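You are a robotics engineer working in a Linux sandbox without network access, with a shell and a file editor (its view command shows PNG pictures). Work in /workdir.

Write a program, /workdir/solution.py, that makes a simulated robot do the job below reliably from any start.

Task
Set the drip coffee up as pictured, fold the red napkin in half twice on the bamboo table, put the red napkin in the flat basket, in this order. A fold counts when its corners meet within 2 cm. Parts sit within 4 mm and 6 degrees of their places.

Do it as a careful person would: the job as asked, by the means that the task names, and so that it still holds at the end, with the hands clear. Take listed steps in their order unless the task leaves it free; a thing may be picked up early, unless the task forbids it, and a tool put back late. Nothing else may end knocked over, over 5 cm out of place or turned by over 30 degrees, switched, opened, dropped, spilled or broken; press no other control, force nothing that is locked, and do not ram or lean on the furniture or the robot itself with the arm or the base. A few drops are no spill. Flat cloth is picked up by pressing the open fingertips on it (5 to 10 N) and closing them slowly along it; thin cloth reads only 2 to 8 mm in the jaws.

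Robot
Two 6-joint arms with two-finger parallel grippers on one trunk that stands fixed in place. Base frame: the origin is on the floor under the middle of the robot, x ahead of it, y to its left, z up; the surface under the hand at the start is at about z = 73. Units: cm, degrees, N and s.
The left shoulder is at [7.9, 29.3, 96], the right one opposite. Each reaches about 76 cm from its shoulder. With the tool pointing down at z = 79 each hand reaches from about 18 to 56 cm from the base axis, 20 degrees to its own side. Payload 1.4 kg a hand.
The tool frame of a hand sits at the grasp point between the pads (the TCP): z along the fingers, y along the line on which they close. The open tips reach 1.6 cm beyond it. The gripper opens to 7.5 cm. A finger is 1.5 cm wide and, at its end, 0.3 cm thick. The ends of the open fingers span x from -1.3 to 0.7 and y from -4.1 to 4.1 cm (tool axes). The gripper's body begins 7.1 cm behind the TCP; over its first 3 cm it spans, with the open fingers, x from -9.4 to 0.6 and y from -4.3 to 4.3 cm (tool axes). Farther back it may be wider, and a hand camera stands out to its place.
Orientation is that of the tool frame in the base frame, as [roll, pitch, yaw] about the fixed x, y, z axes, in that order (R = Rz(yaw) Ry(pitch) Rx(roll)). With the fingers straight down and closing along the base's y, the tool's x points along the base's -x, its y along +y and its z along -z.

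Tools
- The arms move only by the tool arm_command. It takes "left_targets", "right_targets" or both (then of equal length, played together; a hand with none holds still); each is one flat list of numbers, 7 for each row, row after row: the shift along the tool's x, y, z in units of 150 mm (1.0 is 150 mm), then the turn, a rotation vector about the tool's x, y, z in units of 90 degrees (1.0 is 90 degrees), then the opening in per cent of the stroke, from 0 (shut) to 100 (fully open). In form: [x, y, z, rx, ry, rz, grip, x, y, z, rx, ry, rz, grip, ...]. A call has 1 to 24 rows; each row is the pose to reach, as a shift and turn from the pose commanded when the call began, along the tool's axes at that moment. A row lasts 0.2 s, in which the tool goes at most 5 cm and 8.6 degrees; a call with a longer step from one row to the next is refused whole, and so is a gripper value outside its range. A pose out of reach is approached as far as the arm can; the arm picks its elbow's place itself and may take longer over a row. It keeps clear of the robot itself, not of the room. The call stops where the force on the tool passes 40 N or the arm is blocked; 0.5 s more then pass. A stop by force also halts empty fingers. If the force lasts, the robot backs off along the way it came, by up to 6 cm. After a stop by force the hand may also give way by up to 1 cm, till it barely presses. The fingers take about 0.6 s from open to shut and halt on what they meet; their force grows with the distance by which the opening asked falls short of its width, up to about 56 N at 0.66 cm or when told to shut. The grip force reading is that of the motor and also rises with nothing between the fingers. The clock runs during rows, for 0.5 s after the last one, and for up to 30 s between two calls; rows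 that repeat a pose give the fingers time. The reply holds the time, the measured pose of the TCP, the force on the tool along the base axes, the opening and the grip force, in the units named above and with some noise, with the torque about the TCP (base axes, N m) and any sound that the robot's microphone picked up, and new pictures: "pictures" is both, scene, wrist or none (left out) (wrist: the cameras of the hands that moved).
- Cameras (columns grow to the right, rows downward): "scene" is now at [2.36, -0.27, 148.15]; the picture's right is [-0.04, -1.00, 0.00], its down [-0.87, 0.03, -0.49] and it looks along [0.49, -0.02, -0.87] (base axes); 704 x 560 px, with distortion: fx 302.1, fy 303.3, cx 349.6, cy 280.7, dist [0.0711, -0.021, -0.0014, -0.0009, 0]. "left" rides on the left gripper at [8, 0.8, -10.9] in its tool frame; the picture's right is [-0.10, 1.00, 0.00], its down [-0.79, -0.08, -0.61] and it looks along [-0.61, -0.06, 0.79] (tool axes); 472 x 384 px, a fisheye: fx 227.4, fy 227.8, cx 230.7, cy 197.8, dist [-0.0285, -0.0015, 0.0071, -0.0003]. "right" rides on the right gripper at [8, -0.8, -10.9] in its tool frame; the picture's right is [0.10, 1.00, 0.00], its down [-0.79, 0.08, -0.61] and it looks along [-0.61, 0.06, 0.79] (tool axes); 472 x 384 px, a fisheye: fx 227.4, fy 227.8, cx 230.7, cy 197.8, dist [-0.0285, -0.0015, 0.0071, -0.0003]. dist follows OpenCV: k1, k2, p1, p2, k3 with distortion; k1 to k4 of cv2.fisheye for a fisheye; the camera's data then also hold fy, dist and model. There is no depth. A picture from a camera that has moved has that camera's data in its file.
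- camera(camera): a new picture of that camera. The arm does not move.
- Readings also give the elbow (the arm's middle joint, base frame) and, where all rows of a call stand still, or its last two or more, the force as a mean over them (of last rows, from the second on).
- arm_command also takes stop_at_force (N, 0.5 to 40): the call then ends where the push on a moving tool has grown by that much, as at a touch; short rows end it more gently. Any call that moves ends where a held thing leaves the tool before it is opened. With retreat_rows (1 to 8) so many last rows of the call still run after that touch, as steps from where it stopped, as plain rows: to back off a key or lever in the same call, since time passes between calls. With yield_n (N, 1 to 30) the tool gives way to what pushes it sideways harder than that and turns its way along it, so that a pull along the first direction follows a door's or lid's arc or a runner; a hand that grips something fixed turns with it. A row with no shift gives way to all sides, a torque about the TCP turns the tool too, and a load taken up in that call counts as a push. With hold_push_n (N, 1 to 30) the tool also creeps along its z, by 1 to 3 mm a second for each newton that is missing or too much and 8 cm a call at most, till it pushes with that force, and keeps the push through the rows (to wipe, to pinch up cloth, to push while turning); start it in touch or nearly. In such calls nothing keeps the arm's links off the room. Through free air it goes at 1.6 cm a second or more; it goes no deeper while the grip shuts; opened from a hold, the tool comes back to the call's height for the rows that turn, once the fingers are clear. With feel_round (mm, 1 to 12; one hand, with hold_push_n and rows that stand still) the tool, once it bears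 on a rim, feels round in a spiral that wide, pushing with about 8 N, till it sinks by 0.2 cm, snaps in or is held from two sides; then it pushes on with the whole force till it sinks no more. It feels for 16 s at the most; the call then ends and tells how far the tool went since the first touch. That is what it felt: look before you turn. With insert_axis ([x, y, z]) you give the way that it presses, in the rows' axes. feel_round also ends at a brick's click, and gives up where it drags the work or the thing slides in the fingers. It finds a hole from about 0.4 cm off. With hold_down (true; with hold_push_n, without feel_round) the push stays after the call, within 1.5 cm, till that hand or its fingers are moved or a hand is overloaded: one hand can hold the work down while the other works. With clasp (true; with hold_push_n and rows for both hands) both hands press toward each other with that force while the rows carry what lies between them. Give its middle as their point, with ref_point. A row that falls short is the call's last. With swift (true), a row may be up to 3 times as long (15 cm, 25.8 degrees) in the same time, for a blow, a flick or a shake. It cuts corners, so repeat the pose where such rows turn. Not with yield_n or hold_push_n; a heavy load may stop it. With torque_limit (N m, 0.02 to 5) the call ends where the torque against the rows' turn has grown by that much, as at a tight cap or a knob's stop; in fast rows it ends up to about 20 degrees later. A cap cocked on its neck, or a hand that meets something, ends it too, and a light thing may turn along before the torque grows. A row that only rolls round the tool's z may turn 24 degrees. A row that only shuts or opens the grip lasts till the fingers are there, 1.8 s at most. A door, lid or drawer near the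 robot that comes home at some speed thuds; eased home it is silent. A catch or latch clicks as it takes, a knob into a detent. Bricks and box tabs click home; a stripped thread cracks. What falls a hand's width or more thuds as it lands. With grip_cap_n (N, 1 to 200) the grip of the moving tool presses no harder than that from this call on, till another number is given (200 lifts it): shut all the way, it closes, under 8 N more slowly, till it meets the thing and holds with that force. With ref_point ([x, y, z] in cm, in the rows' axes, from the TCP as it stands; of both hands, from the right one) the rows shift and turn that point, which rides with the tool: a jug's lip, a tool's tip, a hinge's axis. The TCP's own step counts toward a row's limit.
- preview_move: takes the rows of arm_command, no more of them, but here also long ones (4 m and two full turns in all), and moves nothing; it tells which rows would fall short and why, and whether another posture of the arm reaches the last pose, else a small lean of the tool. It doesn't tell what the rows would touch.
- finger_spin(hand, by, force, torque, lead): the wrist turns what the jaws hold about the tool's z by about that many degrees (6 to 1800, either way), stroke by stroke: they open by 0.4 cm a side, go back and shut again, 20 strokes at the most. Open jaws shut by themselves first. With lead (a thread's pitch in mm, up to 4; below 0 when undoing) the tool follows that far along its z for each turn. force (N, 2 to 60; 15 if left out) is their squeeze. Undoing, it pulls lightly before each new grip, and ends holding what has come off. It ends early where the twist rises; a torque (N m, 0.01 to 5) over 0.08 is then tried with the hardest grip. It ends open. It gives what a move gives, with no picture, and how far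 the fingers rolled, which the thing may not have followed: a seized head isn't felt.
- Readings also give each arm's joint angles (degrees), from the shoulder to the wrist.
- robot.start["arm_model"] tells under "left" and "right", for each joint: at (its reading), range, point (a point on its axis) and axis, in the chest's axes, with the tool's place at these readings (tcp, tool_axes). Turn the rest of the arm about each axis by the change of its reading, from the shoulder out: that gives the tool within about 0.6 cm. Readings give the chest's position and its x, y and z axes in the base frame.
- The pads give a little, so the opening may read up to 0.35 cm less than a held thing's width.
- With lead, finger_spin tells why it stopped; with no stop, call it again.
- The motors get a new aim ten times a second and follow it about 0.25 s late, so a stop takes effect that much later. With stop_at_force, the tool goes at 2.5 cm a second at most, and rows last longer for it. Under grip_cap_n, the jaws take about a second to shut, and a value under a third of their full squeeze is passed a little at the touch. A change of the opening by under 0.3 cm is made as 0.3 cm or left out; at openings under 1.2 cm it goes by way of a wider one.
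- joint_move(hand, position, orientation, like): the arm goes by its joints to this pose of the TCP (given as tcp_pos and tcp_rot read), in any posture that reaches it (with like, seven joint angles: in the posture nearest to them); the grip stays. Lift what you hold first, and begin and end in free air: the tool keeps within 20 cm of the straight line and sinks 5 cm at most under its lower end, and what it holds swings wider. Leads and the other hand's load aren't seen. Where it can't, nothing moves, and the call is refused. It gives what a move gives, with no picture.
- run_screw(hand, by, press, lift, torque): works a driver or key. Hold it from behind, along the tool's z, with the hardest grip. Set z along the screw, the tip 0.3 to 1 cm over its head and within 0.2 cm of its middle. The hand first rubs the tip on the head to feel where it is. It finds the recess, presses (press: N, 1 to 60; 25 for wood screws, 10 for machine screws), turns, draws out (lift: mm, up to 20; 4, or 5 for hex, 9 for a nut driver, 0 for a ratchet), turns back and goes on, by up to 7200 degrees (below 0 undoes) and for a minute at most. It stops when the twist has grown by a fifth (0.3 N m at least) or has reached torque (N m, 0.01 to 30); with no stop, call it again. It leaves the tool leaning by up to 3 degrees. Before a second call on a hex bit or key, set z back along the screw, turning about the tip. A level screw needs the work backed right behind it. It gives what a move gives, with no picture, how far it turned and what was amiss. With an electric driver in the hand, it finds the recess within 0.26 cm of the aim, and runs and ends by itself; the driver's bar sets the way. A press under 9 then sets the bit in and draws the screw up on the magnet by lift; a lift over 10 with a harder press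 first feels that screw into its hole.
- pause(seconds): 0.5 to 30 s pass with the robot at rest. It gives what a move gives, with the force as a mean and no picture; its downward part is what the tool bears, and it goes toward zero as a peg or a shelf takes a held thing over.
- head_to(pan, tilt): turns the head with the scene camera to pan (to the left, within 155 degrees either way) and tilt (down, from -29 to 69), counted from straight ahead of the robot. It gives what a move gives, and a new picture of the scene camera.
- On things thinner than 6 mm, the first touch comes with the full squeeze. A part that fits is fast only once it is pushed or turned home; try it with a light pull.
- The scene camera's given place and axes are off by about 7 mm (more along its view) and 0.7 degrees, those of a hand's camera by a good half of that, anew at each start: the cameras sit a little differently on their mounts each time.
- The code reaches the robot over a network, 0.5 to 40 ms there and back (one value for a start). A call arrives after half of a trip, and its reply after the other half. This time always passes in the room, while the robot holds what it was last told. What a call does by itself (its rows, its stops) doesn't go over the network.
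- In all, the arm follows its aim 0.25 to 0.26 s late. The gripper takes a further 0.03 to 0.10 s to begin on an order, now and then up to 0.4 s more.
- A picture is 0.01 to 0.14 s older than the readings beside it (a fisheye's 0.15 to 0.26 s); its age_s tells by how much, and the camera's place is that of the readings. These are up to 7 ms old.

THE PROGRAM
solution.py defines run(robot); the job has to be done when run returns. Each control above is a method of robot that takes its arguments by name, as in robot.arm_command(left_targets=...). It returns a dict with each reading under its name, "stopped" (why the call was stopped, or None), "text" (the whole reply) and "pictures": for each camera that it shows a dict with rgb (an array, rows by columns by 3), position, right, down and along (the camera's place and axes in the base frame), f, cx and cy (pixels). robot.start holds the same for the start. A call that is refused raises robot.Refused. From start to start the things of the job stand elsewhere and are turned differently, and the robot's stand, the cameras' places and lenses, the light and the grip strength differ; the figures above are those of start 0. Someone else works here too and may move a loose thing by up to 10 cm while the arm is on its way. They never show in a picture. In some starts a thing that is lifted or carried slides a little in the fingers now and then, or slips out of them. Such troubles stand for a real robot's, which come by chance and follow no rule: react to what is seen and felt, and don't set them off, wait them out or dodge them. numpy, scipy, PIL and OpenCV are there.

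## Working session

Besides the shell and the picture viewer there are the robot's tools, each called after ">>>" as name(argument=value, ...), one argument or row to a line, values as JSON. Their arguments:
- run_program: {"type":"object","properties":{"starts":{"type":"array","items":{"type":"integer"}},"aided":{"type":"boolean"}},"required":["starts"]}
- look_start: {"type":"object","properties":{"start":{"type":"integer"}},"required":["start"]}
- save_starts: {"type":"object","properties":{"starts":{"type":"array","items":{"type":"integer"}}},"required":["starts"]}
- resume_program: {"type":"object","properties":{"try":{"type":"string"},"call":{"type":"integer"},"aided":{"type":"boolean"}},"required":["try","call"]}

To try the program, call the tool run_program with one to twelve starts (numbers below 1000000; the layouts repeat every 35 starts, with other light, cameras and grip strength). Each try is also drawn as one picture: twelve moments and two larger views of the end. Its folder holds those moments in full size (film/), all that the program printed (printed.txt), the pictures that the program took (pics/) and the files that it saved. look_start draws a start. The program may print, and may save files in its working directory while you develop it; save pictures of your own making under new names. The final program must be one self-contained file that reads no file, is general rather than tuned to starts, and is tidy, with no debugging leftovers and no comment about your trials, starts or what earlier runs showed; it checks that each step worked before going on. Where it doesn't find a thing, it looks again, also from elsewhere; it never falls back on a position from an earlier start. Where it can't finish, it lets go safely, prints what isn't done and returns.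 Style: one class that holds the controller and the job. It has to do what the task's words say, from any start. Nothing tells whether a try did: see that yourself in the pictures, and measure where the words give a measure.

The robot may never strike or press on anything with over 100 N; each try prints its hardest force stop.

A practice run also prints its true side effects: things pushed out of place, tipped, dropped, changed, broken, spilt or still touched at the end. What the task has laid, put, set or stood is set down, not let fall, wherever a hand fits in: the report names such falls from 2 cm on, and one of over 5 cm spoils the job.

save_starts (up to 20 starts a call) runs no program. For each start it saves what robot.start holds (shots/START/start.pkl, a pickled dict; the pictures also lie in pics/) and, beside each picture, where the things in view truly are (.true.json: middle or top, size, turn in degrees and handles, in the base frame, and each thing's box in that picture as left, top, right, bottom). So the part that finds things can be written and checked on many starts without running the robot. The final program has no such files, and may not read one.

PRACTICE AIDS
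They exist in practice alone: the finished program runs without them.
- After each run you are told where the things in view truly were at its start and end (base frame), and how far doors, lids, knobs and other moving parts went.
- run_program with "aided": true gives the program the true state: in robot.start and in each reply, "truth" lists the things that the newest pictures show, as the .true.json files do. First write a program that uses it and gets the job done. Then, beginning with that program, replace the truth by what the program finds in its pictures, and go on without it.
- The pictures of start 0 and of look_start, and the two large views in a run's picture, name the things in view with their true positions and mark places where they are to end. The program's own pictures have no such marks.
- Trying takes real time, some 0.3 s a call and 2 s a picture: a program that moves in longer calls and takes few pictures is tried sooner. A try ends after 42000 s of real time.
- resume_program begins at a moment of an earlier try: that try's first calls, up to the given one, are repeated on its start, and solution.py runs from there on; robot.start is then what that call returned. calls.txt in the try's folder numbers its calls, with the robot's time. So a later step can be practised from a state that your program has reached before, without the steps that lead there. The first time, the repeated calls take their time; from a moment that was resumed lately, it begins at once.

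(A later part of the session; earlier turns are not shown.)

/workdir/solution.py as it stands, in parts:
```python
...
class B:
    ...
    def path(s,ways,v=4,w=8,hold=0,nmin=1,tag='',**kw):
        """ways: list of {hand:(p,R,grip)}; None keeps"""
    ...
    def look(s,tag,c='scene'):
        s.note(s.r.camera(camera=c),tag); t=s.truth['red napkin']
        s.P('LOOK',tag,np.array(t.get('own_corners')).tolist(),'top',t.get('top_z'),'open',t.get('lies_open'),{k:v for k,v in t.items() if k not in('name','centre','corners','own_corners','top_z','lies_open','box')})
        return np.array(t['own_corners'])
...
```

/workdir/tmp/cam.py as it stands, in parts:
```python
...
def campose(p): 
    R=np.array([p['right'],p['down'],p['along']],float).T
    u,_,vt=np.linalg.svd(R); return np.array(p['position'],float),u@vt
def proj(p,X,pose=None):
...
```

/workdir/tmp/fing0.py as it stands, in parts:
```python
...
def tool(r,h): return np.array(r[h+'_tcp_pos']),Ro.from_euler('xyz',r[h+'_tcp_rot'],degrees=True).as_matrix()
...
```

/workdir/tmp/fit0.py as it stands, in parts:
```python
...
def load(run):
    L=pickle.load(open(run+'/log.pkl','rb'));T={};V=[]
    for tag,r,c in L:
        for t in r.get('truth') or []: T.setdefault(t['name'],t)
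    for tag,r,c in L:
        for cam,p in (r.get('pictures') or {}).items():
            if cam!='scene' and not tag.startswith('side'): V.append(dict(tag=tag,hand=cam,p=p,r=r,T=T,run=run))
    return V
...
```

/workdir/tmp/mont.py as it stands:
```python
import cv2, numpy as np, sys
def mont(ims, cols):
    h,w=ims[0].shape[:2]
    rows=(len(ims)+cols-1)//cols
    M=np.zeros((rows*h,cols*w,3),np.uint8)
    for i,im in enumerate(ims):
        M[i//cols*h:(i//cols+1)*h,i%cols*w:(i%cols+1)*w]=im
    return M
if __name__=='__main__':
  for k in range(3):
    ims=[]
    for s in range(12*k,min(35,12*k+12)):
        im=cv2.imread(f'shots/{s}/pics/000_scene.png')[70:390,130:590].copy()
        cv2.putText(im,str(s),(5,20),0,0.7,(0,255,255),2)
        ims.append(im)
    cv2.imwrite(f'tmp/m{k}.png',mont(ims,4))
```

View /workdir/tmp/a.png

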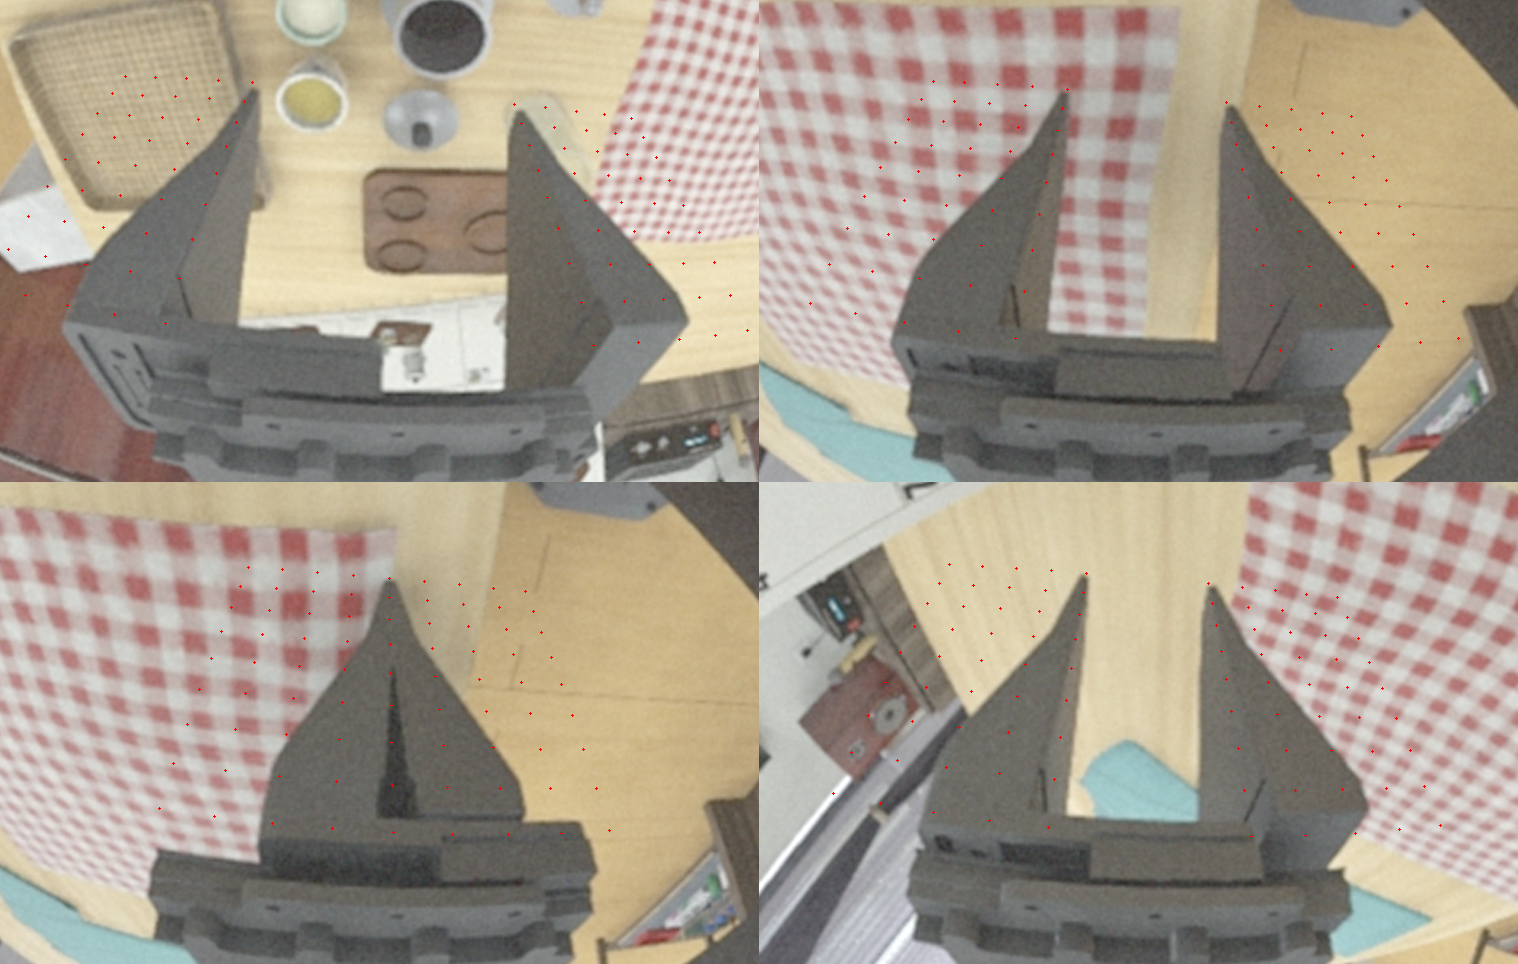

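```bash
mkdir -p /workdir/src && cd /workdir
cat > src/10_geom.py <<'E'
"""Sets up the drip coffee, folds the red napkin twice and lays it in the flat basket.

The arms' readings are off by degrees, so one Kalman filter holds the errors of the arms and the
cameras together with the poses of the things. Each picture updates it by fitting the things' edges.
Units are cm and degrees; a pose is a 4 x 4 matrix.
"""
import itertools

import cv2
import numpy as np
from numpy.linalg import norm

TABLE = 73.0
SIDE = {'left': -1, 'right': 1}
JOINT_LOW = np.array([-148, -88, 14, -88, 2, -118])
JOINT_HIGH = np.array([173, 118, 175, 88, 178, 118])
STROKE = 7.5
TIP = 1.6


# ---------------------------------------------------------------- poses and the arm's kinematics

def turn(axis, angle):
    c, s = np.cos(np.radians(angle)), np.sin(np.radians(angle))
    i, j = (axis + 1) % 3, (axis + 2) % 3
    pose = np.eye(4)
    pose[i, i], pose[i, j], pose[j, i], pose[j, j] = c, -s, s, c
    return pose


def shift(x=0.0, y=0.0, z=0.0):
    pose = np.eye(4)
    pose[:3, 3] = x, y, z
    return pose


def invert(pose):
    back = np.eye(4)
    back[:3, :3] = pose[:3, :3].T
    back[:3, 3] = -pose[:3, 3] @ pose[:3, :3]
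    return back


def carry(pose, points):
    return np.asarray(points) @ pose[:3, :3].T + pose[:3, 3]


def twist(vector):
    """The pose for a shift and a rotation vector."""
    pose = shift(*vector[:3])
    pose[:3, :3] = cv2.Rodrigues(np.radians(np.asarray(vector[3:], float)))[0]
    return pose


def untwist(pose):
    axis = np.array([pose[2, 1] - pose[1, 2], pose[0, 2] - pose[2, 0], pose[1, 0] - pose[0, 1]]) / 2
    sine = max(norm(axis), 1e-12)
    angle = np.degrees(np.arctan2(sine, (np.trace(pose) - 2) / 2))
    return np.concatenate([pose[:3, 3], axis * angle / sine])


def blend(start, end, share):
    return start @ twist(untwist(invert(start) @ end) * share)


def heading(vector):
    return np.degrees(np.arctan2(vector[1], vector[0]))


def tool_pose(point, yaw, lean=0.0):
    """Fingers down, then leaning so that they point toward the heading yaw."""
    return shift(*point) @ turn(2, yaw) @ turn(1, 180 - lean)


FLANGE_TO_TOOL = shift(16.63, 0, -4.4) @ turn(1, 90)


def links(hand, q):
    """The poses of the arm's six joints and of the tool."""
    s = SIDE[hand]
    steps = [shift(6, -30 * s, 96) @ turn(2, s * q[0]), shift(2) @ turn(1, q[1]),
             shift(z=26.4) @ turn(1, q[2] - 90), shift(24.5, 0, 6) @ turn(1, q[3]),
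             shift(7.4) @ turn(2, s * (90 - q[4])), turn(0, s * q[5]), FLANGE_TO_TOOL]
    return list(itertools.accumulate(steps, np.matmul))


def joints(hand, pose):
    """The joint angles for a tool pose; out of reach, the elbow is straight."""
    s = SIDE[hand]
    wrist = shift(-6, 30 * s, -96) @ pose @ invert(FLANGE_TO_TOOL)
    swing = heading(wrist[:2, 3])
    wrist = turn(2, -swing) @ wrist
    yaw, pitch = np.degrees(np.arcsin(np.clip(wrist[1, 0], -1, 1))), heading([wrist[0, 0], -wrist[2, 0]])
    roll = heading((turn(2, -yaw) @ turn(1, -pitch) @ wrist)[1:3, 1])
    out, _, up = wrist[:3, 3] - [2, 0, 0] - 7.4 * turn(1, pitch)[:3, 0]
    upper, fore = 26.4, np.hypot(24.5, 6)
    bend = np.arccos(np.clip((out ** 2 + up ** 2 - upper ** 2 - fore ** 2) / (2 * upper * fore), -1, 1))
    shoulder = heading([up, out]) - heading([upper + fore * np.cos(bend), fore * np.sin(bend)])
    elbow = np.degrees(bend) + heading([24.5, 6])
    return np.array([s * swing, shoulder, elbow, pitch - shoulder - elbow + 90, 90 - s * yaw, s * roll])


def leeway(hand, pose):
    """Degrees to the nearest joint limit, counting the last of the elbow's stretch as one."""
    q = joints(hand, pose)
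    return min((q - JOINT_LOW).min(), (JOINT_HIGH - q).min(), (q[2] - 26) / 2)


def joint_loads(hand, q):
    """The torques (N m) of the arm's own weight."""
    chain = links(hand, q)
    spots = [link[:3, 3] for link in chain]
    masses = [(1, 1.5, (spots[1] + spots[2]) / 2), (2, 1.0, (spots[2] + spots[3]) / 2),
              (3, 0.5, (spots[3] + spots[4]) / 2), (5, 0.9, carry(chain[6], [-3, 0, -9]))]
    s = SIDE[hand]
    loads = []
    for i, (axis, sign) in enumerate([(2, s), (1, 1), (1, 1), (1, 1), (2, -s), (0, s)]):
        lever = sum(kg * (middle - spots[i]) for link, kg, middle in masses if link >= i)
        loads.append(sign * chain[i][:3, axis] @ np.cross(lever, [0, 0, -0.0981]))
    return np.array(loads)


def derive(function, x, used, step=0.01):
    """A function's value and its Jacobian, which is worked out in the used columns only."""
    value = function(x)
    slope = np.zeros((len(value), len(x)))
    for i in used:
        moved = x.copy()
        moved[i] += step
        slope[:, i] = (function(moved) - value) / step
    return value, slope
E
cat > src/20_shapes.py <<'E'


# ---------------------------------------------------------------- what the things look like

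# How an edge shows: its kind, the weights of brightness, blueness and redness, and its half width.
STEP, RIDGE, CONTRAST = range(3)
DARK = (STEP, 1.0, 0, 0, 0.06)
STEEL = (STEP, 0, -1.6, 0.6, 0.08)
GLASS = (STEP, 0, -2.5, 2.5, 0.12)
GLASS_RIM = (RIDGE, 0.3, 1.5, -1.5, 0.25)
GREEN = (STEP, 0.3, 0, 3.0, 0.1)
GREEN_RIM = (RIDGE, 0.3, 0, -2.5, 0.28)
WHITE_RIM = (RIDGE, 0.8, 0.4, 0, 0.25)
GROOVE = (RIDGE, -2.5, 0, 0, 0.3)
WICKER = (STEP, 1.3, 0, 0, 0.15)
ANY = (CONTRAST, 0.8, 1.0, 1.0, 0.08)

# The rings on the server, as x, y and inner radius in its own frame.
SEATS = {'tumbler': (-3.7, 0.0, 2.55), 'pot': (4.8, 3.6, 2.15), 'tea': (4.8, -3.6, 1.8)}
BOARD = 1.2
RING_WALL, RING_TOP = 0.42, 1.85

# Level edges: look, the half that shows (1 near, -1 far, 0 both), radius, height, and, where they
# aren't zero, the middle and half the straight lengths. Each thing's origin is under its middle.
RINGS = {
    'server': [(DARK, 1, 2.07, 0.0, 0, 0, 6.39, 4.71), (DARK, -1, 2.07, 1.0, 0, 0, 6.39, 4.71)]
    + [(GROOVE, half, r + RING_WALL * (half > 0), (BOARD + RING_TOP) / 2, x, y)
       for x, y, r in SEATS.values() for half in (1, -1)],
    'basket': [(WICKER, 1, 1.5, 0.0, 0, 0, 8.3, 8.3), (WICKER, -1, 1.5, 2.3, 0, 0, 8.5, 8.5)],
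    'phin': [(DARK, 0, 2.40, 5.95), (STEEL, 0, 3.67, 0.71), (ANY, -1, 2.7, 6.0)],
    'tea': [(WHITE_RIM, 0, 2.23, 4.05), (ANY, 1, 1.5, 0.0)],
    'pot': [(GREEN_RIM, 0, 1.95, 4.4), (GREEN, 1, 1.9, 0.0)],
    'lid': [(STEEL, 0, 2.9, 0.61), (DARK, -1, 0.7, 3.0), (DARK, 1, 0.7, 1.5)],
    'press': [(STEEL, 0, 2.25, 0.2)],
    'tumbler': [(GLASS_RIM, 0, 2.7, 7.7), (GLASS, 0, 2.1, 0.9)],
}
# Side walls: look, then radius and height at the bottom and at the top.
WALLS = {
    'phin': [(ANY, 2.67, 1.2, 2.67, 5.7)],
    'tea': [(ANY, 2.05, 2.2, 2.3, 3.7)],
    'pot': [(GREEN, 1.9, 0.4, 2.0, 4.0)],
    'lid': [(DARK, 0.7, 1.7, 0.7, 2.9)],
    'press': [(ANY, 0.6, 2.8, 0.6, 3.9)],
    'tumbler': [(GLASS, 2.35, 1.0, 2.7, 7.3)],
}
# The room that each part takes, as cylinders: radius, bottom and top.
BODIES = {
    'tumbler': [(2.8, 0, 7.8)],
    'phin': [(2.7, 0, 6.1), (3.7, 0.5, 0.8)],
    'press': [(2.25, 0, 0.2), (0.25, 0, 2.7), (0.6, 2.7, 4.0)],
    'lid': [(2.9, 0, 0.7), (1.8, 0, 1.2), (0.7, 0, 3.1)],
    'pot': [(2.08, 0, 4.6)],
    'tea': [(1.6, 0, 1.5), (2.33, 1.5, 4.2)],
}
# A finger's outer edge on the camera's side and its inner edge on the far side, from the pad outward.
FINGER_BACK = np.array([[0.5, 0.25, 1.5], [0.5, 0.45, 0.6], [0.5, 0.7, -0.4], [0.5, 1.15, -1.4],
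                        [0.5, 1.55, -2.4], [0.5, 1.9, -3.4], [0.5, 2.2, -4.4]])
FINGER_FACE = np.array([[-1.0, 0, 1.6], [-2.0, 0, 0.7], [-3.0, 0, -0.5], [-4.0, 0, -1.7], [-5.0, 0, -2.9]])
E
cat > src/30_vision.py <<'E'


# ---------------------------------------------------------------- finding edges in a picture

def project(picture, points):
    """The pixels of points given in the camera's frame."""
    x, y, z = np.moveaxis(points, -1, 0)
    k = picture['dist']
    if picture['model'] == 'fisheye':
        r = np.hypot(x, y) + 1e-9
        angle = np.arctan2(r, z)
        a = np.minimum(angle, 1.3) ** 2
        scale = angle * (1 + a * (k[0] + a * (k[1] + a * (k[2] + a * k[3])))) / r
        u, v = x * scale, y * scale
    else:
        x, y = x / np.maximum(z, 1), y / np.maximum(z, 1)
        a = np.minimum(x * x + y * y, 3)
        scale = 1 + a * (k[0] + a * (k[1] + a * k[4]))
        u = x * scale + 2 * k[2] * x * y + k[3] * (a + 2 * x * x)
        v = y * scale + 2 * k[3] * x * y + k[2] * (a + 2 * y * y)
    return np.stack([u * picture['f'] + picture['cx'], v * picture['fy'] + picture['cy']], -1)


def camera_pose(picture):
    u, _, vt = np.linalg.svd(np.array([picture['right'], picture['down'], picture['along']], float).T)
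    pose = shift(*picture['position'])
    pose[:3, :3] = u @ vt
    return pose


def colour_planes(rgb):
    """Brightness, blueness and redness, all free of the exposure."""
    smooth = cv2.GaussianBlur(np.asarray(rgb, np.float32), (0, 0), 0.8)
    grey = smooth.mean(2)
    red, green, blue = np.moveaxis(np.log(smooth + 12), 2, 0)
    light = max(float(np.percentile(grey, 85)), 60.0)
    return np.dstack([grey / light, blue - (red + green) / 2, red - green])


def sample(image, pixels):
    pixels = np.asarray(pixels, np.float32)
    rows = pixels.reshape(-1, pixels.shape[-2], 2)
    parts = [cv2.remap(image, rows[i:i + 30000], None, cv2.INTER_LINEAR) for i in range(0, len(rows), 30000)]
    return np.concatenate(parts).reshape(pixels.shape[:-1] + image.shape[2:])


def edge_rows(points, along, outward, look):
    """Edge points, one a row: place, tangent, outward direction and look."""
    parts = [np.broadcast_to(part, (len(points), np.shape(part)[-1])) for part in (points, along, outward, look)]
    return np.hstack(parts)


def ring_edges(eye, look, half, radius, height, x=0, y=0, long=0, wide=0):
    count = int(np.clip(14 * radius, 10, 36)) // 4 * 4 if long == 0 else 12
    angles = (np.arange(count) + 0.5) * 2 * np.pi / count
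    outward = np.column_stack([np.cos(angles), np.sin(angles), np.zeros(count)])
    points = radius * outward + np.sign(outward) * [long, wide, 0]
    if long:
        run = np.linspace(-1, 1, 13)
        for side in np.array([[1, 0, 0], [0, 1, 0], [-1, 0, 0], [0, -1, 0]]):
            straight = (side + np.outer(run, side[[1, 0, 2]])) * [long, wide, 0] + radius * side
            points, outward = np.vstack([points, straight]), np.vstack([outward, np.tile(side, (len(run), 1))])
    points = points + [x, y, height]
    sight = (eye - points) / norm(eye - points, axis=1)[:, None]
    facing = (sight * outward).sum(1)
    shows = (facing * half >= (0.25 if look is GROOVE else 0)) & (sight[:, 2] > 0.12)
    return edge_rows(points, np.cross([0, 0, 1], outward), outward, look)[shows]


def wall_edges(eye, look, r0, z0, r1, z1):
    slope = (r1 - r0) / (z1 - z0)
    cosine = (r0 + slope * (eye[2] - z0)) / max(norm(eye[:2]), 1e-6)
    if cosine > 0.6:
        return np.zeros((0, 14))
    share = np.linspace(0, 1, int(2 * (z1 - z0)) + 1)[:, None]
    rows = []
    for side in (1, -1):
        outward = turn(2, heading(eye) + side * np.degrees(np.arccos(max(cosine, -1))))[:3, 0]
        bottom, top = r0 * outward + [0, 0, z0], r1 * outward + [0, 0, z1]
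        rows.append(edge_rows(bottom + share * (top - bottom), (top - bottom) / (z1 - z0), outward, look))
    return np.vstack(rows)


def thing_edges(name, eye):
    """The edges of a thing that face an eye, all in the thing's frame."""
    return np.vstack([ring_edges(eye, *ring) for ring in RINGS[name]]
                     + [wall_edges(eye, *wall) for wall in WALLS.get(name, [])])


def finger_edges(gap):
    rows = []
    for side, (line, outward) in itertools.product((1, -1), ((FINGER_BACK, 1), (FINGER_FACE, -1))):
        line = (line + [0, gap / 2, 0]) * [1, side, 1]
        steps = np.diff(line, axis=0)
        for share in (0.25, 0.75):
            rows.append(edge_rows(line[:-1] + share * steps, steps, [0, side * outward, 0], DARK))
    return np.vstack(rows)


def behind(points, eye, radius, bottom, top):
    """Whether an upright cylinder at the origin hides the points from the eye."""
    ray = eye - points
    rise = np.where(abs(ray[:, 2]) < 1e-6, 1e-6, ray[:, 2])
    first, last = np.sort([(bottom - points[:, 2]) / rise, (top - points[:, 2]) / rise], axis=0)
    first, last = np.maximum(first, 0), np.minimum(last, 1)
    nearest = np.clip(-(points[:, :2] * ray[:, :2]).sum(1) / ((ray[:, :2] ** 2).sum(1) + 1e-9), first, last)
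    return (last > first) & (norm(points[:, :2] + nearest[:, None] * ray[:, :2], axis=1) < radius)


def in_picture(picture, pose, edges):
    """The edges' pixels, their outward normals in the picture and their half widths in pixels."""
    points = carry(pose, edges[:, :3])
    pixels = project(picture, points)
    along, outward = (project(picture, points + 0.02 * edges[:, i:i + 3] @ pose[:3, :3].T) - pixels for i in (3, 6))
    normals = along[:, ::-1] * [1, -1] / (norm(along, axis=1)[:, None] + 1e-12)
    normals *= np.where((normals * outward).sum(1) < 0, -1, 1)[:, None]
    least = np.where(edges[:, 9] == RIDGE, 1.8, 1.1)
    return pixels, normals, np.maximum(edges[:, 13] * picture['f'] / norm(points, axis=1), least)


def strength(picture, edges, pixels, reach):
    """How much the picture looks like the edges at these pixels, when read at reach to both sides."""
    kind, weights = edges[:, 9], edges[:, 10:13].astype(np.float32)
    inner, middle, outer = (sample(picture['planes'], pixels + k * reach) * weights for k in (-1, 0, 1))
    step, ridge = (outer - inner).sum(-1), (2 * middle - inner - outer).sum(-1)
    return np.where(kind == STEP, step, np.where(kind == RIDGE, ridge, norm(outer - inner, axis=-1) - 0.04))


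def match(picture, pose, edges, offsets, blur=1.0):
    """How well the edges match, from 0 to 1, for each of many offsets in the camera's frame."""
    _, normals, widths = in_picture(picture, pose, edges)
    pixels = project(picture, (carry(pose, edges[:, :3]) + offsets[:, None]).astype(np.float32))
    value = strength(picture, edges, pixels, normals * np.maximum(widths, blur)[:, None])
    return (np.clip(value / 0.3, -0.5, 1) * sample(picture['clear'], pixels)).mean(1)


def best_offset(picture, pose, edges, spread):
    """The offset of the best match among those that the pose's covariance allows."""
    middle = carry(pose, edges[:, :3].mean(0))
    lever = np.hstack([pose[:3, :3], pose[:3, :3] @ np.cross(edges[:, :3].mean(0), np.eye(3)) * np.pi / 180])
    spread = lever @ spread @ lever.T + 0.05 ** 2 * np.eye(3)
    optics = derive(lambda point: project(picture, point), middle, range(3))[1]
    flat = optics @ spread @ optics.T
    variances, axes = np.linalg.eigh(flat)
    limits = np.minimum(3.5 * np.sqrt(variances) + 1, 70)
    grid = np.array(list(itertools.product(*(np.arange(-(k // 1.3), k // 1.3 + 1) * 1.3 for k in limits))))
    offsets = grid @ (spread @ optics.T @ np.linalg.solve(flat, axes)).T
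    score = match(picture, pose, edges, offsets, 1.5) - 0.008 * (grid ** 2 / (variances + 1)).sum(1)
    return offsets[np.argmax(score)]


def nearest_edges(picture, pose, edges, span):
    """For each edge point: where the picture shows it, its normal and whether it was found."""
    pixels, normals, widths = in_picture(picture, pose, edges)
    steps = np.arange(-span, span + 0.01, 0.5)
    value = strength(picture, edges, pixels + steps[:, None, None] * normals, normals * widths[:, None])
    best = np.clip(np.argmax(value * np.exp(-0.5 * (steps[:, None] / span) ** 2), 0), 1, len(steps) - 2)
    before, peak, after = (value[best + k, np.arange(len(edges))] for k in (-1, 0, 1))
    offset = 0.5 * (before - after) / np.minimum(before - 2 * peak + after, -1e-6)
    found = (peak > 0.07) & (abs(offset) < 1.5) & (sample(picture['clear'], pixels) > 0.9)
    return pixels + (steps[best] + 0.5 * np.clip(offset, -1.5, 1.5))[:, None] * normals, normals, found


def fit_edges(picture, pose, spread, edges_at):
    """Fits a thing's pose in the camera's frame, from a guess with covariance spread.

    Returns the pose, the share of its edges that were found, and the picture's evidence as a
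    matrix and a vector whose difference for a twist of that pose is a standard normal error.
    """
    guess = pose
    pose = shift(*best_offset(picture, pose, edges_at(pose), spread)) @ pose
    for span in (5, 4, 3, 2, 2):
        edges = edges_at(pose)
        if len(edges) < 6:
            return pose, 0.0, None
        pixels, normals, found = nearest_edges(picture, pose, edges, span)
        zoom = picture['f'] / norm(carry(pose, edges[:, :3]), axis=1)
        noise = np.hypot(0.25, 0.025 * zoom)
        for _ in range(2):
            miss, slope = derive(
                lambda v: ((project(picture, carry(pose @ twist(v), edges[:, :3])) - pixels) * normals).sum(1),
                np.zeros(6), range(6))
            weight = found / (1 + (miss / (noise * span * 0.6)) ** 2) / noise / np.sqrt(max(found.sum() / 14, 1))
            matrix, vector = slope * weight[:, None], -miss * weight
            back = untwist(invert(pose) @ guess)
            gain = np.linalg.solve(np.eye(6) + spread @ matrix.T @ matrix, spread @ matrix.T)
            step = back + gain @ (vector - matrix @ back)
            pose, vector, miss = pose @ twist(step), vector - matrix @ step, miss + slope @ step
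    basis, matrix = np.linalg.qr(matrix)
    return pose, np.mean(found & (abs(miss) < 2.5 * noise)), (matrix, basis.T @ vector)
E
cat > build.sh <<'E'
#!/bin/bash
cd /workdir; cat src/[0-9]*.py > tmp/core.py
cp tmp/core.py solution.py; for f in "$@"; do cat tmp/$f.py >> solution.py; done
python3 -c "import ast;ast.parse(open('/workdir/solution.py').read())"
E
chmod +x build.sh; ./build.sh
cat > tmp/fing1.py <<'E'
import pickle,cv2,numpy as np,sys,glob
sys.path.insert(0,'/workdir/tmp')
import core as c
from core import *
np.set_printoptions(precision=3,suppress=True,linewidth=170)
def rd(r,h):
    a=r[h+'_tcp_rot'];return shift(*r[h+'_tcp_pos'])@turn(2,a[2])@turn(1,a[1])@turn(0,a[0])
G={}
def add(key,r):
    for h in SIDE:
        p=(r.get('pictures') or {}).get(h)
        if p is not None and h+'_tcp_pos' in r and r[h+'_finger_force']<3 and r[h+'_finger_gap']>2:
            p=dict(p);p['planes']=colour_planes(p.pop('rgb'));p['clear']=np.ones(p['planes'].shape[:2],np.float32)
            G.setdefault((key,h),[]).append(dict(p=p,gap=r[h+'_finger_gap'],M=invert(rd(r,h))@camera_pose(p)))
for s in range(35): add(s,pickle.load(open(f'shots/{s}/start.pkl','rb')))
for f in glob.glob('runs/00[89]*/log.pkl'):
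    s=int(f.split('start')[1].split('/')[0])
    for tag,r,_ in pickle.load(open(f,'rb'))[1:]: add(s,r)
for k in [(6,'left'),(21,'right')]: print(k,np.array([untwist(v['M']) for v in G[k]]))
M0={h:twist(np.mean([untwist(v['M']) for k in G if k[1]==h for v in G[k]],0)) for h in SIDE};print({h:untwist(M0[h]) for h in M0})
S=np.diag([.4]*3+[.4]*3)**2
def shape(th):
    B=B0.copy();F=F0.copy();B[:,1]+=th[:7];B[:,0]+=th[7]+th[8]*B[:,2]/5;F[:,0]+=th[9:14];F[:,1]+=th[14]+th[15]*F[:,2]/5
    c.FINGER_BACK=B;c.FINGER_FACE=F
B0=c.FINGER_BACK.copy();F0=c.FINGER_FACE.copy();th=np.zeros(16);X={k:np.zeros(6) for k in G}
for it in range(5):
    A=np.eye(16)*4;b=th*4;Q=[]
    for k,L in G.items():
        H=np.zeros((22,22));g=np.zeros(22);H[:6,:6]=np.linalg.inv(S);g[:6]=H[:6,:6]@X[k]
        for v in L:
            shape(th);E=finger_edges(v['gap']);Mn=M0[k[1]]
            if it<2 and v is L[0]:
                pose,q,_=fit_edges(v['p'],invert(Mn),S*2,lambda p:E);X[k]=untwist(invert(Mn)@invert(pose));g[:6]=H[:6,:6]@X[k]
            px,n,ok=nearest_edges(v['p'],invert(Mn@twist(X[k])),E,[5,4,3,2,2][it])
            def f(z):
                shape(th+z[6:]);return ((project(v['p'],carry(invert(Mn@twist(X[k]+z[:6])),finger_edges(v['gap'])[:,:3]))-px)*n).sum(1)
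            e,J=derive(f,np.zeros(22),range(22));w=ok/(1+(e/[3,2,1,.5,.5][it])**2)/.6**2/len(L)**.5;H+=J.T@(J*w[:,None]);g+=J.T@(w*e);Q+=list(e[ok])
        K=np.linalg.solve(H[:6,:6],np.c_[H[:6,6:],g[:6]]);A+=H[6:,6:]-H[6:,:6]@K[:,:-1];b=b+g[6:]-H[6:,:6]@K[:,-1];G[k][0]['K']=K
    d=-np.linalg.solve(A,b);th+=d
    for k in G: K=G[k][0]['K'];X[k]=X[k]-K[:,-1]-K[:,:-1]@d
    print(it,np.median(np.abs(Q)),len(Q))
shape(th);print(c.FINGER_BACK.round(2).tolist(),c.FINGER_FACE.round(2).tolist())
for h in SIDE: x=np.array([X[k] for k in X if k[1]==h]);print(h,x.mean(0),x.std(0))
E
python3 tmp/fing1.py
```

```text
(6, 'left') [[  8.091   0.687 -11.035 -28.432 -31.358  91.742]
 [  7.889   0.688 -11.05  -28.425 -31.414  91.693]
 [  7.941   0.72  -11.049 -28.454 -31.435  91.718]
 [  7.93    0.691 -11.037 -28.466 -31.414  91.668]]
(21, 'right') [[  7.91   -0.777 -10.944 -30.601 -27.818  81.087]
 [  7.984  -0.886 -10.973 -30.471 -27.686  81.118]
 [  8.023  -0.867 -10.883 -30.498 -27.734  81.096]
 [  7.974  -0.906 -10.895 -30.513 -27.695  81.042]]
{'left': array([  7.976,   0.78 , -11.038, -28.462, -31.36 ,  91.765]), 'right': array([  8.001,  -0.787, -10.949, -30.571, -27.726,  81.101])}
0 0.6975490972357531 4604
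1 0.1468863412730434 4716
2 0.129948988555757 4779
3 0.12077892571631957 4768
4 0.12172767519876679 4848
[[0.49, 0.33, 1.5], [0.5, 0.5, 0.6], [0.51, 0.64, -0.4], [0.52, 0.91, -1.4], [0.54, 1.34, -2.4], [0.55, 1.74, -3.4], [0.56, 2.15, -4.4]] [[-0.46, -0.02, 1.6], [-1.59, 0.02, 0.7], [-2.68, 0.08, -0.5], [-3.66, 0.14, -1.7], [-4.7, 0.2, -2.9]]
left [-0.045 -0.157  0.121  0.049  0.037  0.045] [0.201 0.241 0.426 0.141 0.129 0.21 ]
right [ 0.056 -0.097  0.26   0.009  0.088  0.041] [0.219 0.225 0.445 0.128 0.12  0.193]
```

```bash
cd /workdir && python3 - <<'E'
import re
s=open('src/20_shapes.py').read()
i=s.index('FINGER_BACK =')
s=s[:i]+'''FINGER_BACK = np.array([[0.49, 0.33, 1.27], [0.5, 0.5, 0.37], [0.51, 0.64, -0.63], [0.52, 0.91, -1.63],
                        [0.54, 1.34, -2.63], [0.55, 1.74, -3.63], [0.56, 2.15, -4.63]])
FINGER_FACE = np.array([[-0.46, -0.02, 1.37], [-1.59, 0.02, 0.47], [-2.68, 0.08, -0.73], [-3.66, 0.14, -1.93],
                        [-4.7, 0.2, -3.13]])
'''
open('src/20_shapes.py','w').write(s)
s=open('src/30_vision.py').read()
s=s.replace('''def in_picture(picture''','''def unhidden_edges(name, poses, eye):
    """The edges of a thing that no part hides from the eye. One can see through the tumbler."""
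    edges = thing_edges(name, carry(invert(poses[name]), eye))
    for other in BODIES.keys() & poses.keys() - {'tumbler'}:
        there = invert(poses[other])
        points, grow = carry(there @ poses[name], edges[:, :3]), (-0.2 if other == name else 0.25)
        hidden = [behind(points, carry(there, eye), r + grow, z0 - grow, z1 + grow) for r, z0, z1 in BODIES[other]
                  if z1 - z0 + 2 * grow > 0]
        edges = edges[~np.any(hidden + [np.zeros(len(edges), bool)], axis=0)]
    return edges


def hand_mask(picture, tool, gap):
    """Ones where a hand camera sees past its own hand; tool is the hand's pose in the camera's frame."""
    mask = np.zeros(picture['planes'].shape[:2], np.uint8)
    cv2.circle(mask, (round(picture['cx']), round(picture['cy'])), 228, 1, -1)
    finger = np.vstack([[[0.5, 0, TIP], [0.5, 0.3, TIP]], FINGER_BACK, [[0.6, 2.6, -5.7], [-8, 0.3, -6]],
                        FINGER_FACE[::-1]]) + [0, gap / 2, 0]
    palm = [[0.6, y, -5.3] for y in range(-6, 7)] + [[4, 7, -9], [6, 3, -11], [6, -3, -11], [4, -7, -9]]
    for outline in (finger, finger * [1, -1, 1], palm):
        cv2.fillPoly(mask, [np.round(project(picture, carry(tool, outline))).astype(np.int32)], 0)
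    mask[round(picture['cy']) + 75:] = 0
    return cv2.erode(mask, np.ones((7, 7), np.uint8)).astype(np.float32)


def in_picture(picture''')
open('src/30_vision.py','w').write(s)
E
./build.sh; cat > tmp/shapefit.py <<'E'
import pickle,cv2,numpy as np,sys,glob
sys.path.insert(0,'/workdir/tmp')
import core as c
from core import *
from mont import mont
np.set_printoptions(precision=2,suppress=True,linewidth=170)
NM={'server':'coffee server','basket':'flat basket','phin':'phin cup','tea':'small tea cup','pot':'milk pot','lid':'phin lid','press':'phin press','tumbler':'small tumbler'}
def rd(r,h):
    a=r[h+'_tcp_rot'];return shift(*r[h+'_tcp_pos'])@turn(2,a[2])@turn(1,a[1])@turn(0,a[0])
def tposes(T): return {k:shift(*T[n]['centre'][:2],73)@turn(2,T[n]['yaw']) for k,n in NM.items() if n in T}
def feats(name): return [('R',i) for i in range(len(c.RINGS[name]))]+[('W',i) for i in range(len(c.WALLS.get(name,[])))]
def fedges(name,kind,i,poses,eye):
    old=c.thing_edges
    c.thing_edges=(lambda n,e:ring_edges(e,*c.RINGS[name][i])) if kind=='R' else (lambda n,e:wall_edges(e,*c.WALLS[name][i]))
    try: return c.unhidden_edges(name,poses,eye)
    finally: c.thing_edges=old
def dparams(name,kind,i,E):
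    Z=np.tile([0,0,1.],(len(E),1));N=E[:,6:9]
    if kind=='W':
        w=c.WALLS[name][i];s=((E[:,2]-w[2])/(w[4]-w[2]))[:,None];return {(name,kind,i,1):N*(1-s),(name,kind,i,3):N*s}
    D={(name,kind,i,2):N,(name,kind,i,3):Z};r=c.RINGS[name][i]
    if len(r)==6:
        for j in(0,1): D[(name,kind,i//2*2,4+j)]=np.tile(np.eye(3)[j],(len(E),1))
    if len(r)==8:
        for j in(0,1): D[(name,kind,i,6+j)]=np.sign(N.round(3))*np.eye(3)[j]
    return D
def shapefit(V,iters=4,spans=(4,3,2,2),only=None):
    for it in range(iters):
        keys={};A=np.zeros((150,150));b=np.zeros(150);st={}
        for v in V:
            p=v['p'];rows=[];C=v['C']
            for name in v['poses']:
                rel=invert(C)@v['poses'][name]
                for kind,i in feats(name):
                    E=fedges(name,kind,i,v['poses'],C[:3,3])
                    if len(E): E=E[sample(p['clear'],project(p,carry(rel,E[:,:3])))>.9]
                    if len(E)<3: continue
                    px,n,ok=nearest_edges(p,rel,E,spans[it]);W=carry(v['poses'][name],E[:,:3])
                    f=lambda z,W=W:((project(p,carry(invert(C@twist(z)),W))-px)*n).sum(1)
                    e,J=derive(f,np.zeros(6),range(6));JJ=np.zeros((len(e),156));JJ[:,:6]=J
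                    for k,d in dparams(name,kind,i,E).items(): JJ[:,6+keys.setdefault(k,len(keys))]=(f(np.zeros(6),W+.01*d@v['poses'][name][:3,:3].T)-e)/.01
                    zoom=p['f']/norm(W-C[:3,3],axis=1);noise=np.hypot(.25,.025*zoom)
                    w=ok/(1+(e/noise/spans[it]/.6)**2)/noise**2;rows.append((JJ,e,w))
                    _,_,wd=in_picture(p,rel,E);st.setdefault((name,kind,i),[]).append(np.c_[ok&(abs(e)<2.5*noise),abs(e)/zoom,strength(p,E,px,n*wd[:,None]),ok])
            if not rows: continue
            J,e,w=(np.concatenate(x) for x in zip(*rows));H=J.T@(J*w[:,None]);g=J.T@(w*e);H[:6,:6]+=np.eye(6)*10
            K=np.linalg.solve(H[:6,:6],np.c_[H[:6,6:],g[:6]]);A+=H[6:,6:]-H[6:,:6]@K[:,:-1];b+=g[6:]-H[6:,:6]@K[:,-1];v['K']=K
        lam=np.eye(150)*300
        for k,j in keys.items():
            if k in(('server','R',0,3),) or (only and k[0] not in only): lam[j,j]=1e9
        d=-np.linalg.solve(A+lam,b)
        for v in V:
            if 'K' in v: v['C']=v['C']@twist(-v['K'][:,-1]-v['K'][:,:-1]@d)
        for (name,kind,i,j),q in keys.items():
            L=(c.RINGS if kind=='R' else c.WALLS)[name]
            for ii in ([i,i+1] if len(L[i])==6 and j>3 else [i]): t=list(L[ii]);t[j]+=d[q];L[ii]=tuple(t)
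    for k,S in st.items():
        S=np.concatenate(S);L=(c.RINGS if k[1]=='R' else c.WALLS)[k[0]][k[2]]
        print(k,np.array(L[1:]),'n',len(S),'in %.2f err %.3f str %.2f'%(S[:,0].mean(),np.median(S[S[:,3]>0,1]),np.median(S[:,2])))
def drawfit(p,rgb,C,poses,sc=2,names=None):
    im=cv2.resize(rgb[...,::-1],None,fx=sc,fy=sc,interpolation=cv2.INTER_CUBIC)
    im=(im*(.6+.4*cv2.resize(p['clear'],None,fx=sc,fy=sc))[...,None]).astype(np.uint8)
    for name in names or poses:
        E=unhidden_edges(name,poses,C[:3,3])
        if len(E)==0: continue
        rel=invert(C)@poses[name];u=project(p,carry(rel,E[:,:3]));px,n,ok=nearest_edges(p,rel,E,2);ok&=norm(px-u,axis=1)<1
        for a,o in zip(u,ok):
            if abs(a).max()<2000: cv2.circle(im,tuple(np.round(((a+.5)*sc-.5)*16).astype(int)),16,(0,255,0) if o else (0,0,255),-1,cv2.LINE_AA,4)
    return im
if __name__=='__main__':
    V=pickle.load(open('tmp/V2.pkl','rb'))
    for v in V:
        p=v['p'];p['planes']=colour_planes(p['rgb']);h=v['hand'];tool=invert(camera_pose(p))@rd(v['r'],h);gap=v['r'][h+'_finger_gap']
        p['clear']=np.ones(p['rgb'].shape[:2],np.float32);E=finger_edges(gap)
        tool,q,_=fit_edges(p,tool,np.eye(6)*.2,lambda _:E);p['clear']=hand_mask(p,tool,gap)
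        v['C']=shift(*v['pose'][0]);v['C'][:3,:3]=v['pose'][1];v['poses']=tposes(v['T'])
    shapefit(V,6,(5,4,3,3,2,2))
    cv2.imwrite('tmp/a.png',mont([drawfit(v['p'],v['p']['rgb'],v['C'],v['poses'],1.6)[:480] for v in (V[3],V[30],V[-3],V[-6])],2))
E
time python3 tmp/shapefit.py
```

```text
('server', 'R', 0) [ 1.    2.05 -0.    0.    0.    6.42  4.68] n 2193 in 0.99 err 0.021 str 0.33
('server', 'R', 6) [ 1.    2.03  1.39  4.82 -3.59] n 879 in 0.99 err 0.023 str 0.55
('basket', 'R', 0) [1.   1.71 0.16 0.   0.   8.22 8.24] n 1287 in 0.54 err 0.050 str 0.13
('basket', 'R', 1) [-1.    1.43  2.13  0.    0.    8.25  8.34] n 1701 in 0.87 err 0.044 str 0.38
('phin', 'R', 0) [0.   2.44 6.03] n 2533 in 1.00 err 0.013 str 0.38
('phin', 'R', 1) [0.   3.67 0.8 ] n 1965 in 0.91 err 0.032 str 0.34
('phin', 'R', 2) [-1.    2.44  6.04] n 1484 in 0.97 err 0.017 str 0.26
('phin', 'W', 0) [2.76 1.2  2.41 5.7 ] n 939 in 0.31 err 0.072 str 0.10
('tea', 'R', 0) [0.   2.24 4.1 ] n 2436 in 1.00 err 0.020 str 0.50
('tea', 'R', 1) [1.   1.58 0.05] n 531 in 0.52 err 0.029 str 0.07
('pot', 'R', 0) [0.   1.94 4.41] n 1574 in 0.89 err 0.026 str 0.40
('lid', 'R', 0) [0.   2.89 0.68] n 3320 in 0.95 err 0.029 str 0.34
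('lid', 'R', 1) [-1.    0.74  2.9 ] n 393 in 0.98 err 0.023 str 0.33
('lid', 'R', 2) [1.   0.73 1.66] n 366 in 0.98 err 0.029 str 0.27
('lid', 'W', 0) [0.73 1.7  0.76 2.9 ] n 568 in 0.99 err 0.024 str 0.29
('press', 'R', 0) [0.   2.25 0.28] n 1892 in 0.92 err 0.031 str 0.33
('press', 'W', 0) [0.63 2.8  0.58 3.9 ] n 419 in 0.53 err 0.029 str 0.11
('tumbler', 'R', 0) [0.   2.64 7.67] n 3062 in 0.64 err 0.039 str 0.18
('tumbler', 'R', 1) [0.   2.22 0.74] n 2511 in 0.65 err 0.053 str 0.17
('tumbler', 'W', 0) [2.29 1.   2.73 7.3 ] n 2281 in 0.55 err 0.058 str 0.17
('pot', 'W', 0) [1.17 0.4  2.04 4.  ] n 110 in 0.93 err 0.030 str 0.28
('server', 'R', 1) [-1.    2.08  0.98  0.    0.    6.38  4.7 ] n 3055 in 0.98 err 0.020 str 0.40
('server', 'R', 2) [ 1.    3.    1.45 -3.69  0.02] n 1072 in 0.99 err 0.017 str 0.54
('server', 'R', 3) [-1.    2.52  1.48 -3.69  0.02] n 1054 in 0.99 err 0.017 str 0.56
('server', 'R', 4) [1.   2.46 1.42 4.82 3.62] n 945 in 0.98 err 0.020 str 0.50
('server', 'R', 5) [-1.    1.95  1.6   4.82  3.62] n 731 in 0.91 err 0.049 str 0.67
('server', 'R', 7) [-1.    1.64  1.48  4.82 -3.59] n 684 in 0.96 err 0.027 str 0.54
real	0m27.534s
user	0m51.484s
sys	0m0.299s
```

View /workdir/tmp/a.png

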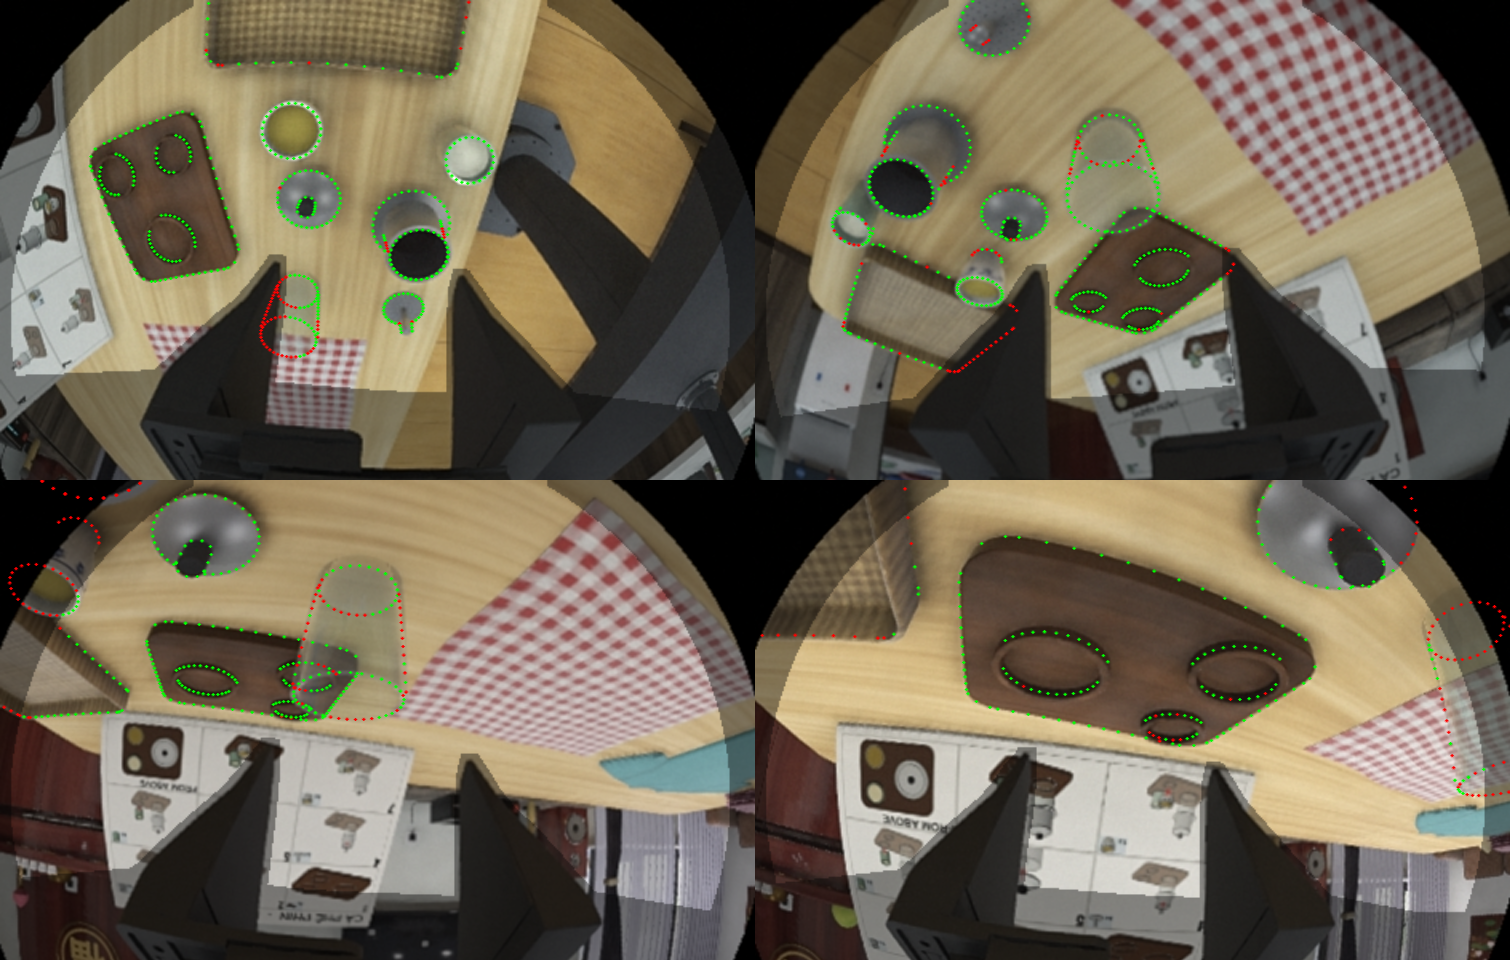

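```bash
cd /workdir
cat > tmp/t1.py <<'E'
import pickle,sys
sys.path.insert(0,'/workdir/tmp')
from shapefit import *
np.set_printoptions(precision=3,suppress=True,linewidth=170)
for run in ['004_start18','004_start0']:
  L=pickle.load(open(f'runs/{run}/log.pkl','rb'))
  for h in SIDE:
    D=[];E=[];F=[]
    for tag,r,_ in L:
        p=(r.get('pictures') or {}).get(h)
        if p is None or h+'_tcp_pos' not in r: continue
        q=np.delete(r[h+'_joint angles'],2);T=links(h,q)[-1]
        D.append(untwist(invert(T)@rd(r,h)));E.append(untwist(invert(T)@camera_pose(p)));F.append(untwist(invert(rd(r,h))@camera_pose(p)))
        assert abs(joints(h,T)-q).max()<1e-6
    print(run,h,len(D),'fk-read',np.mean(D,0),np.std(D,0),'\n   fk-cam',np.mean(E,0)[:3],np.std(E,0),'read-cam',np.mean(F,0)[:3],np.std(F,0))
E
python3 tmp/t1.py
```

```text
004_start18 left 13 fk-read [ 0.016  0.012  0.011 -0.024  0.025  0.004] [0.027 0.02  0.021 0.051 0.041 0.042] 
   fk-cam [  7.871   0.754 -10.997] [0.03  0.06  0.042 0.048 0.048 0.048] read-cam [  7.86    0.747 -11.005] [0.039 0.062 0.031 0.047 0.033 0.023]
004_start18 right 30 fk-read [-0.    -0.001  0.004  0.    -0.014  0.01 ] [0.03  0.027 0.03  0.046 0.047 0.055] 
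   fk-cam [  7.991  -0.868 -10.94 ] [0.071 0.02  0.039 0.049 0.048 0.04 ] read-cam [  7.989  -0.868 -10.946] [0.059 0.018 0.038 0.04  0.036 0.024]
004_start0 left 13 fk-read [-0.004  0.005 -0.001 -0.     0.002 -0.029] [0.021 0.026 0.033 0.048 0.04  0.052] 
   fk-cam [  7.925   0.853 -11.007] [0.07  0.033 0.043 0.035 0.051 0.056] read-cam [  7.928   0.852 -11.006] [0.057 0.041 0.035 0.048 0.044 0.045]
004_start0 right 27 fk-read [-0.004  0.002  0.005  0.001  0.001 -0.008] [0.028 0.025 0.024 0.052 0.048 0.05 ] 
   fk-cam [  7.943  -0.79  -10.931] [0.024 0.048 0.026 0.061 0.047 0.04 ] read-cam [  7.947  -0.792 -10.936] [0.019 0.048 0.02  0.057 0.037 0.033]
```

```bash
cd /workdir && ls src tmp/*.py && wc -l src/*
```

```text
tmp/base.py
tmp/base2.py
tmp/cam.py
tmp/col.py
tmp/core.py
tmp/e1.py
tmp/err0.py
tmp/err1.py
tmp/fing0.py
tmp/fing1.py
tmp/fit0.py
tmp/fric.py
tmp/geo1.py
tmp/kin.py
tmp/kin0.py
tmp/mont.py
tmp/prof.py
tmp/prof2.py
tmp/sh2.py
tmp/shapefit.py
tmp/show.py
tmp/t1.py

src:
10_geom.py
20_shapes.py
30_vision.py
  131 src/10_geom.py
   59 src/20_shapes.py
  215 src/30_vision.py
  405 total
```

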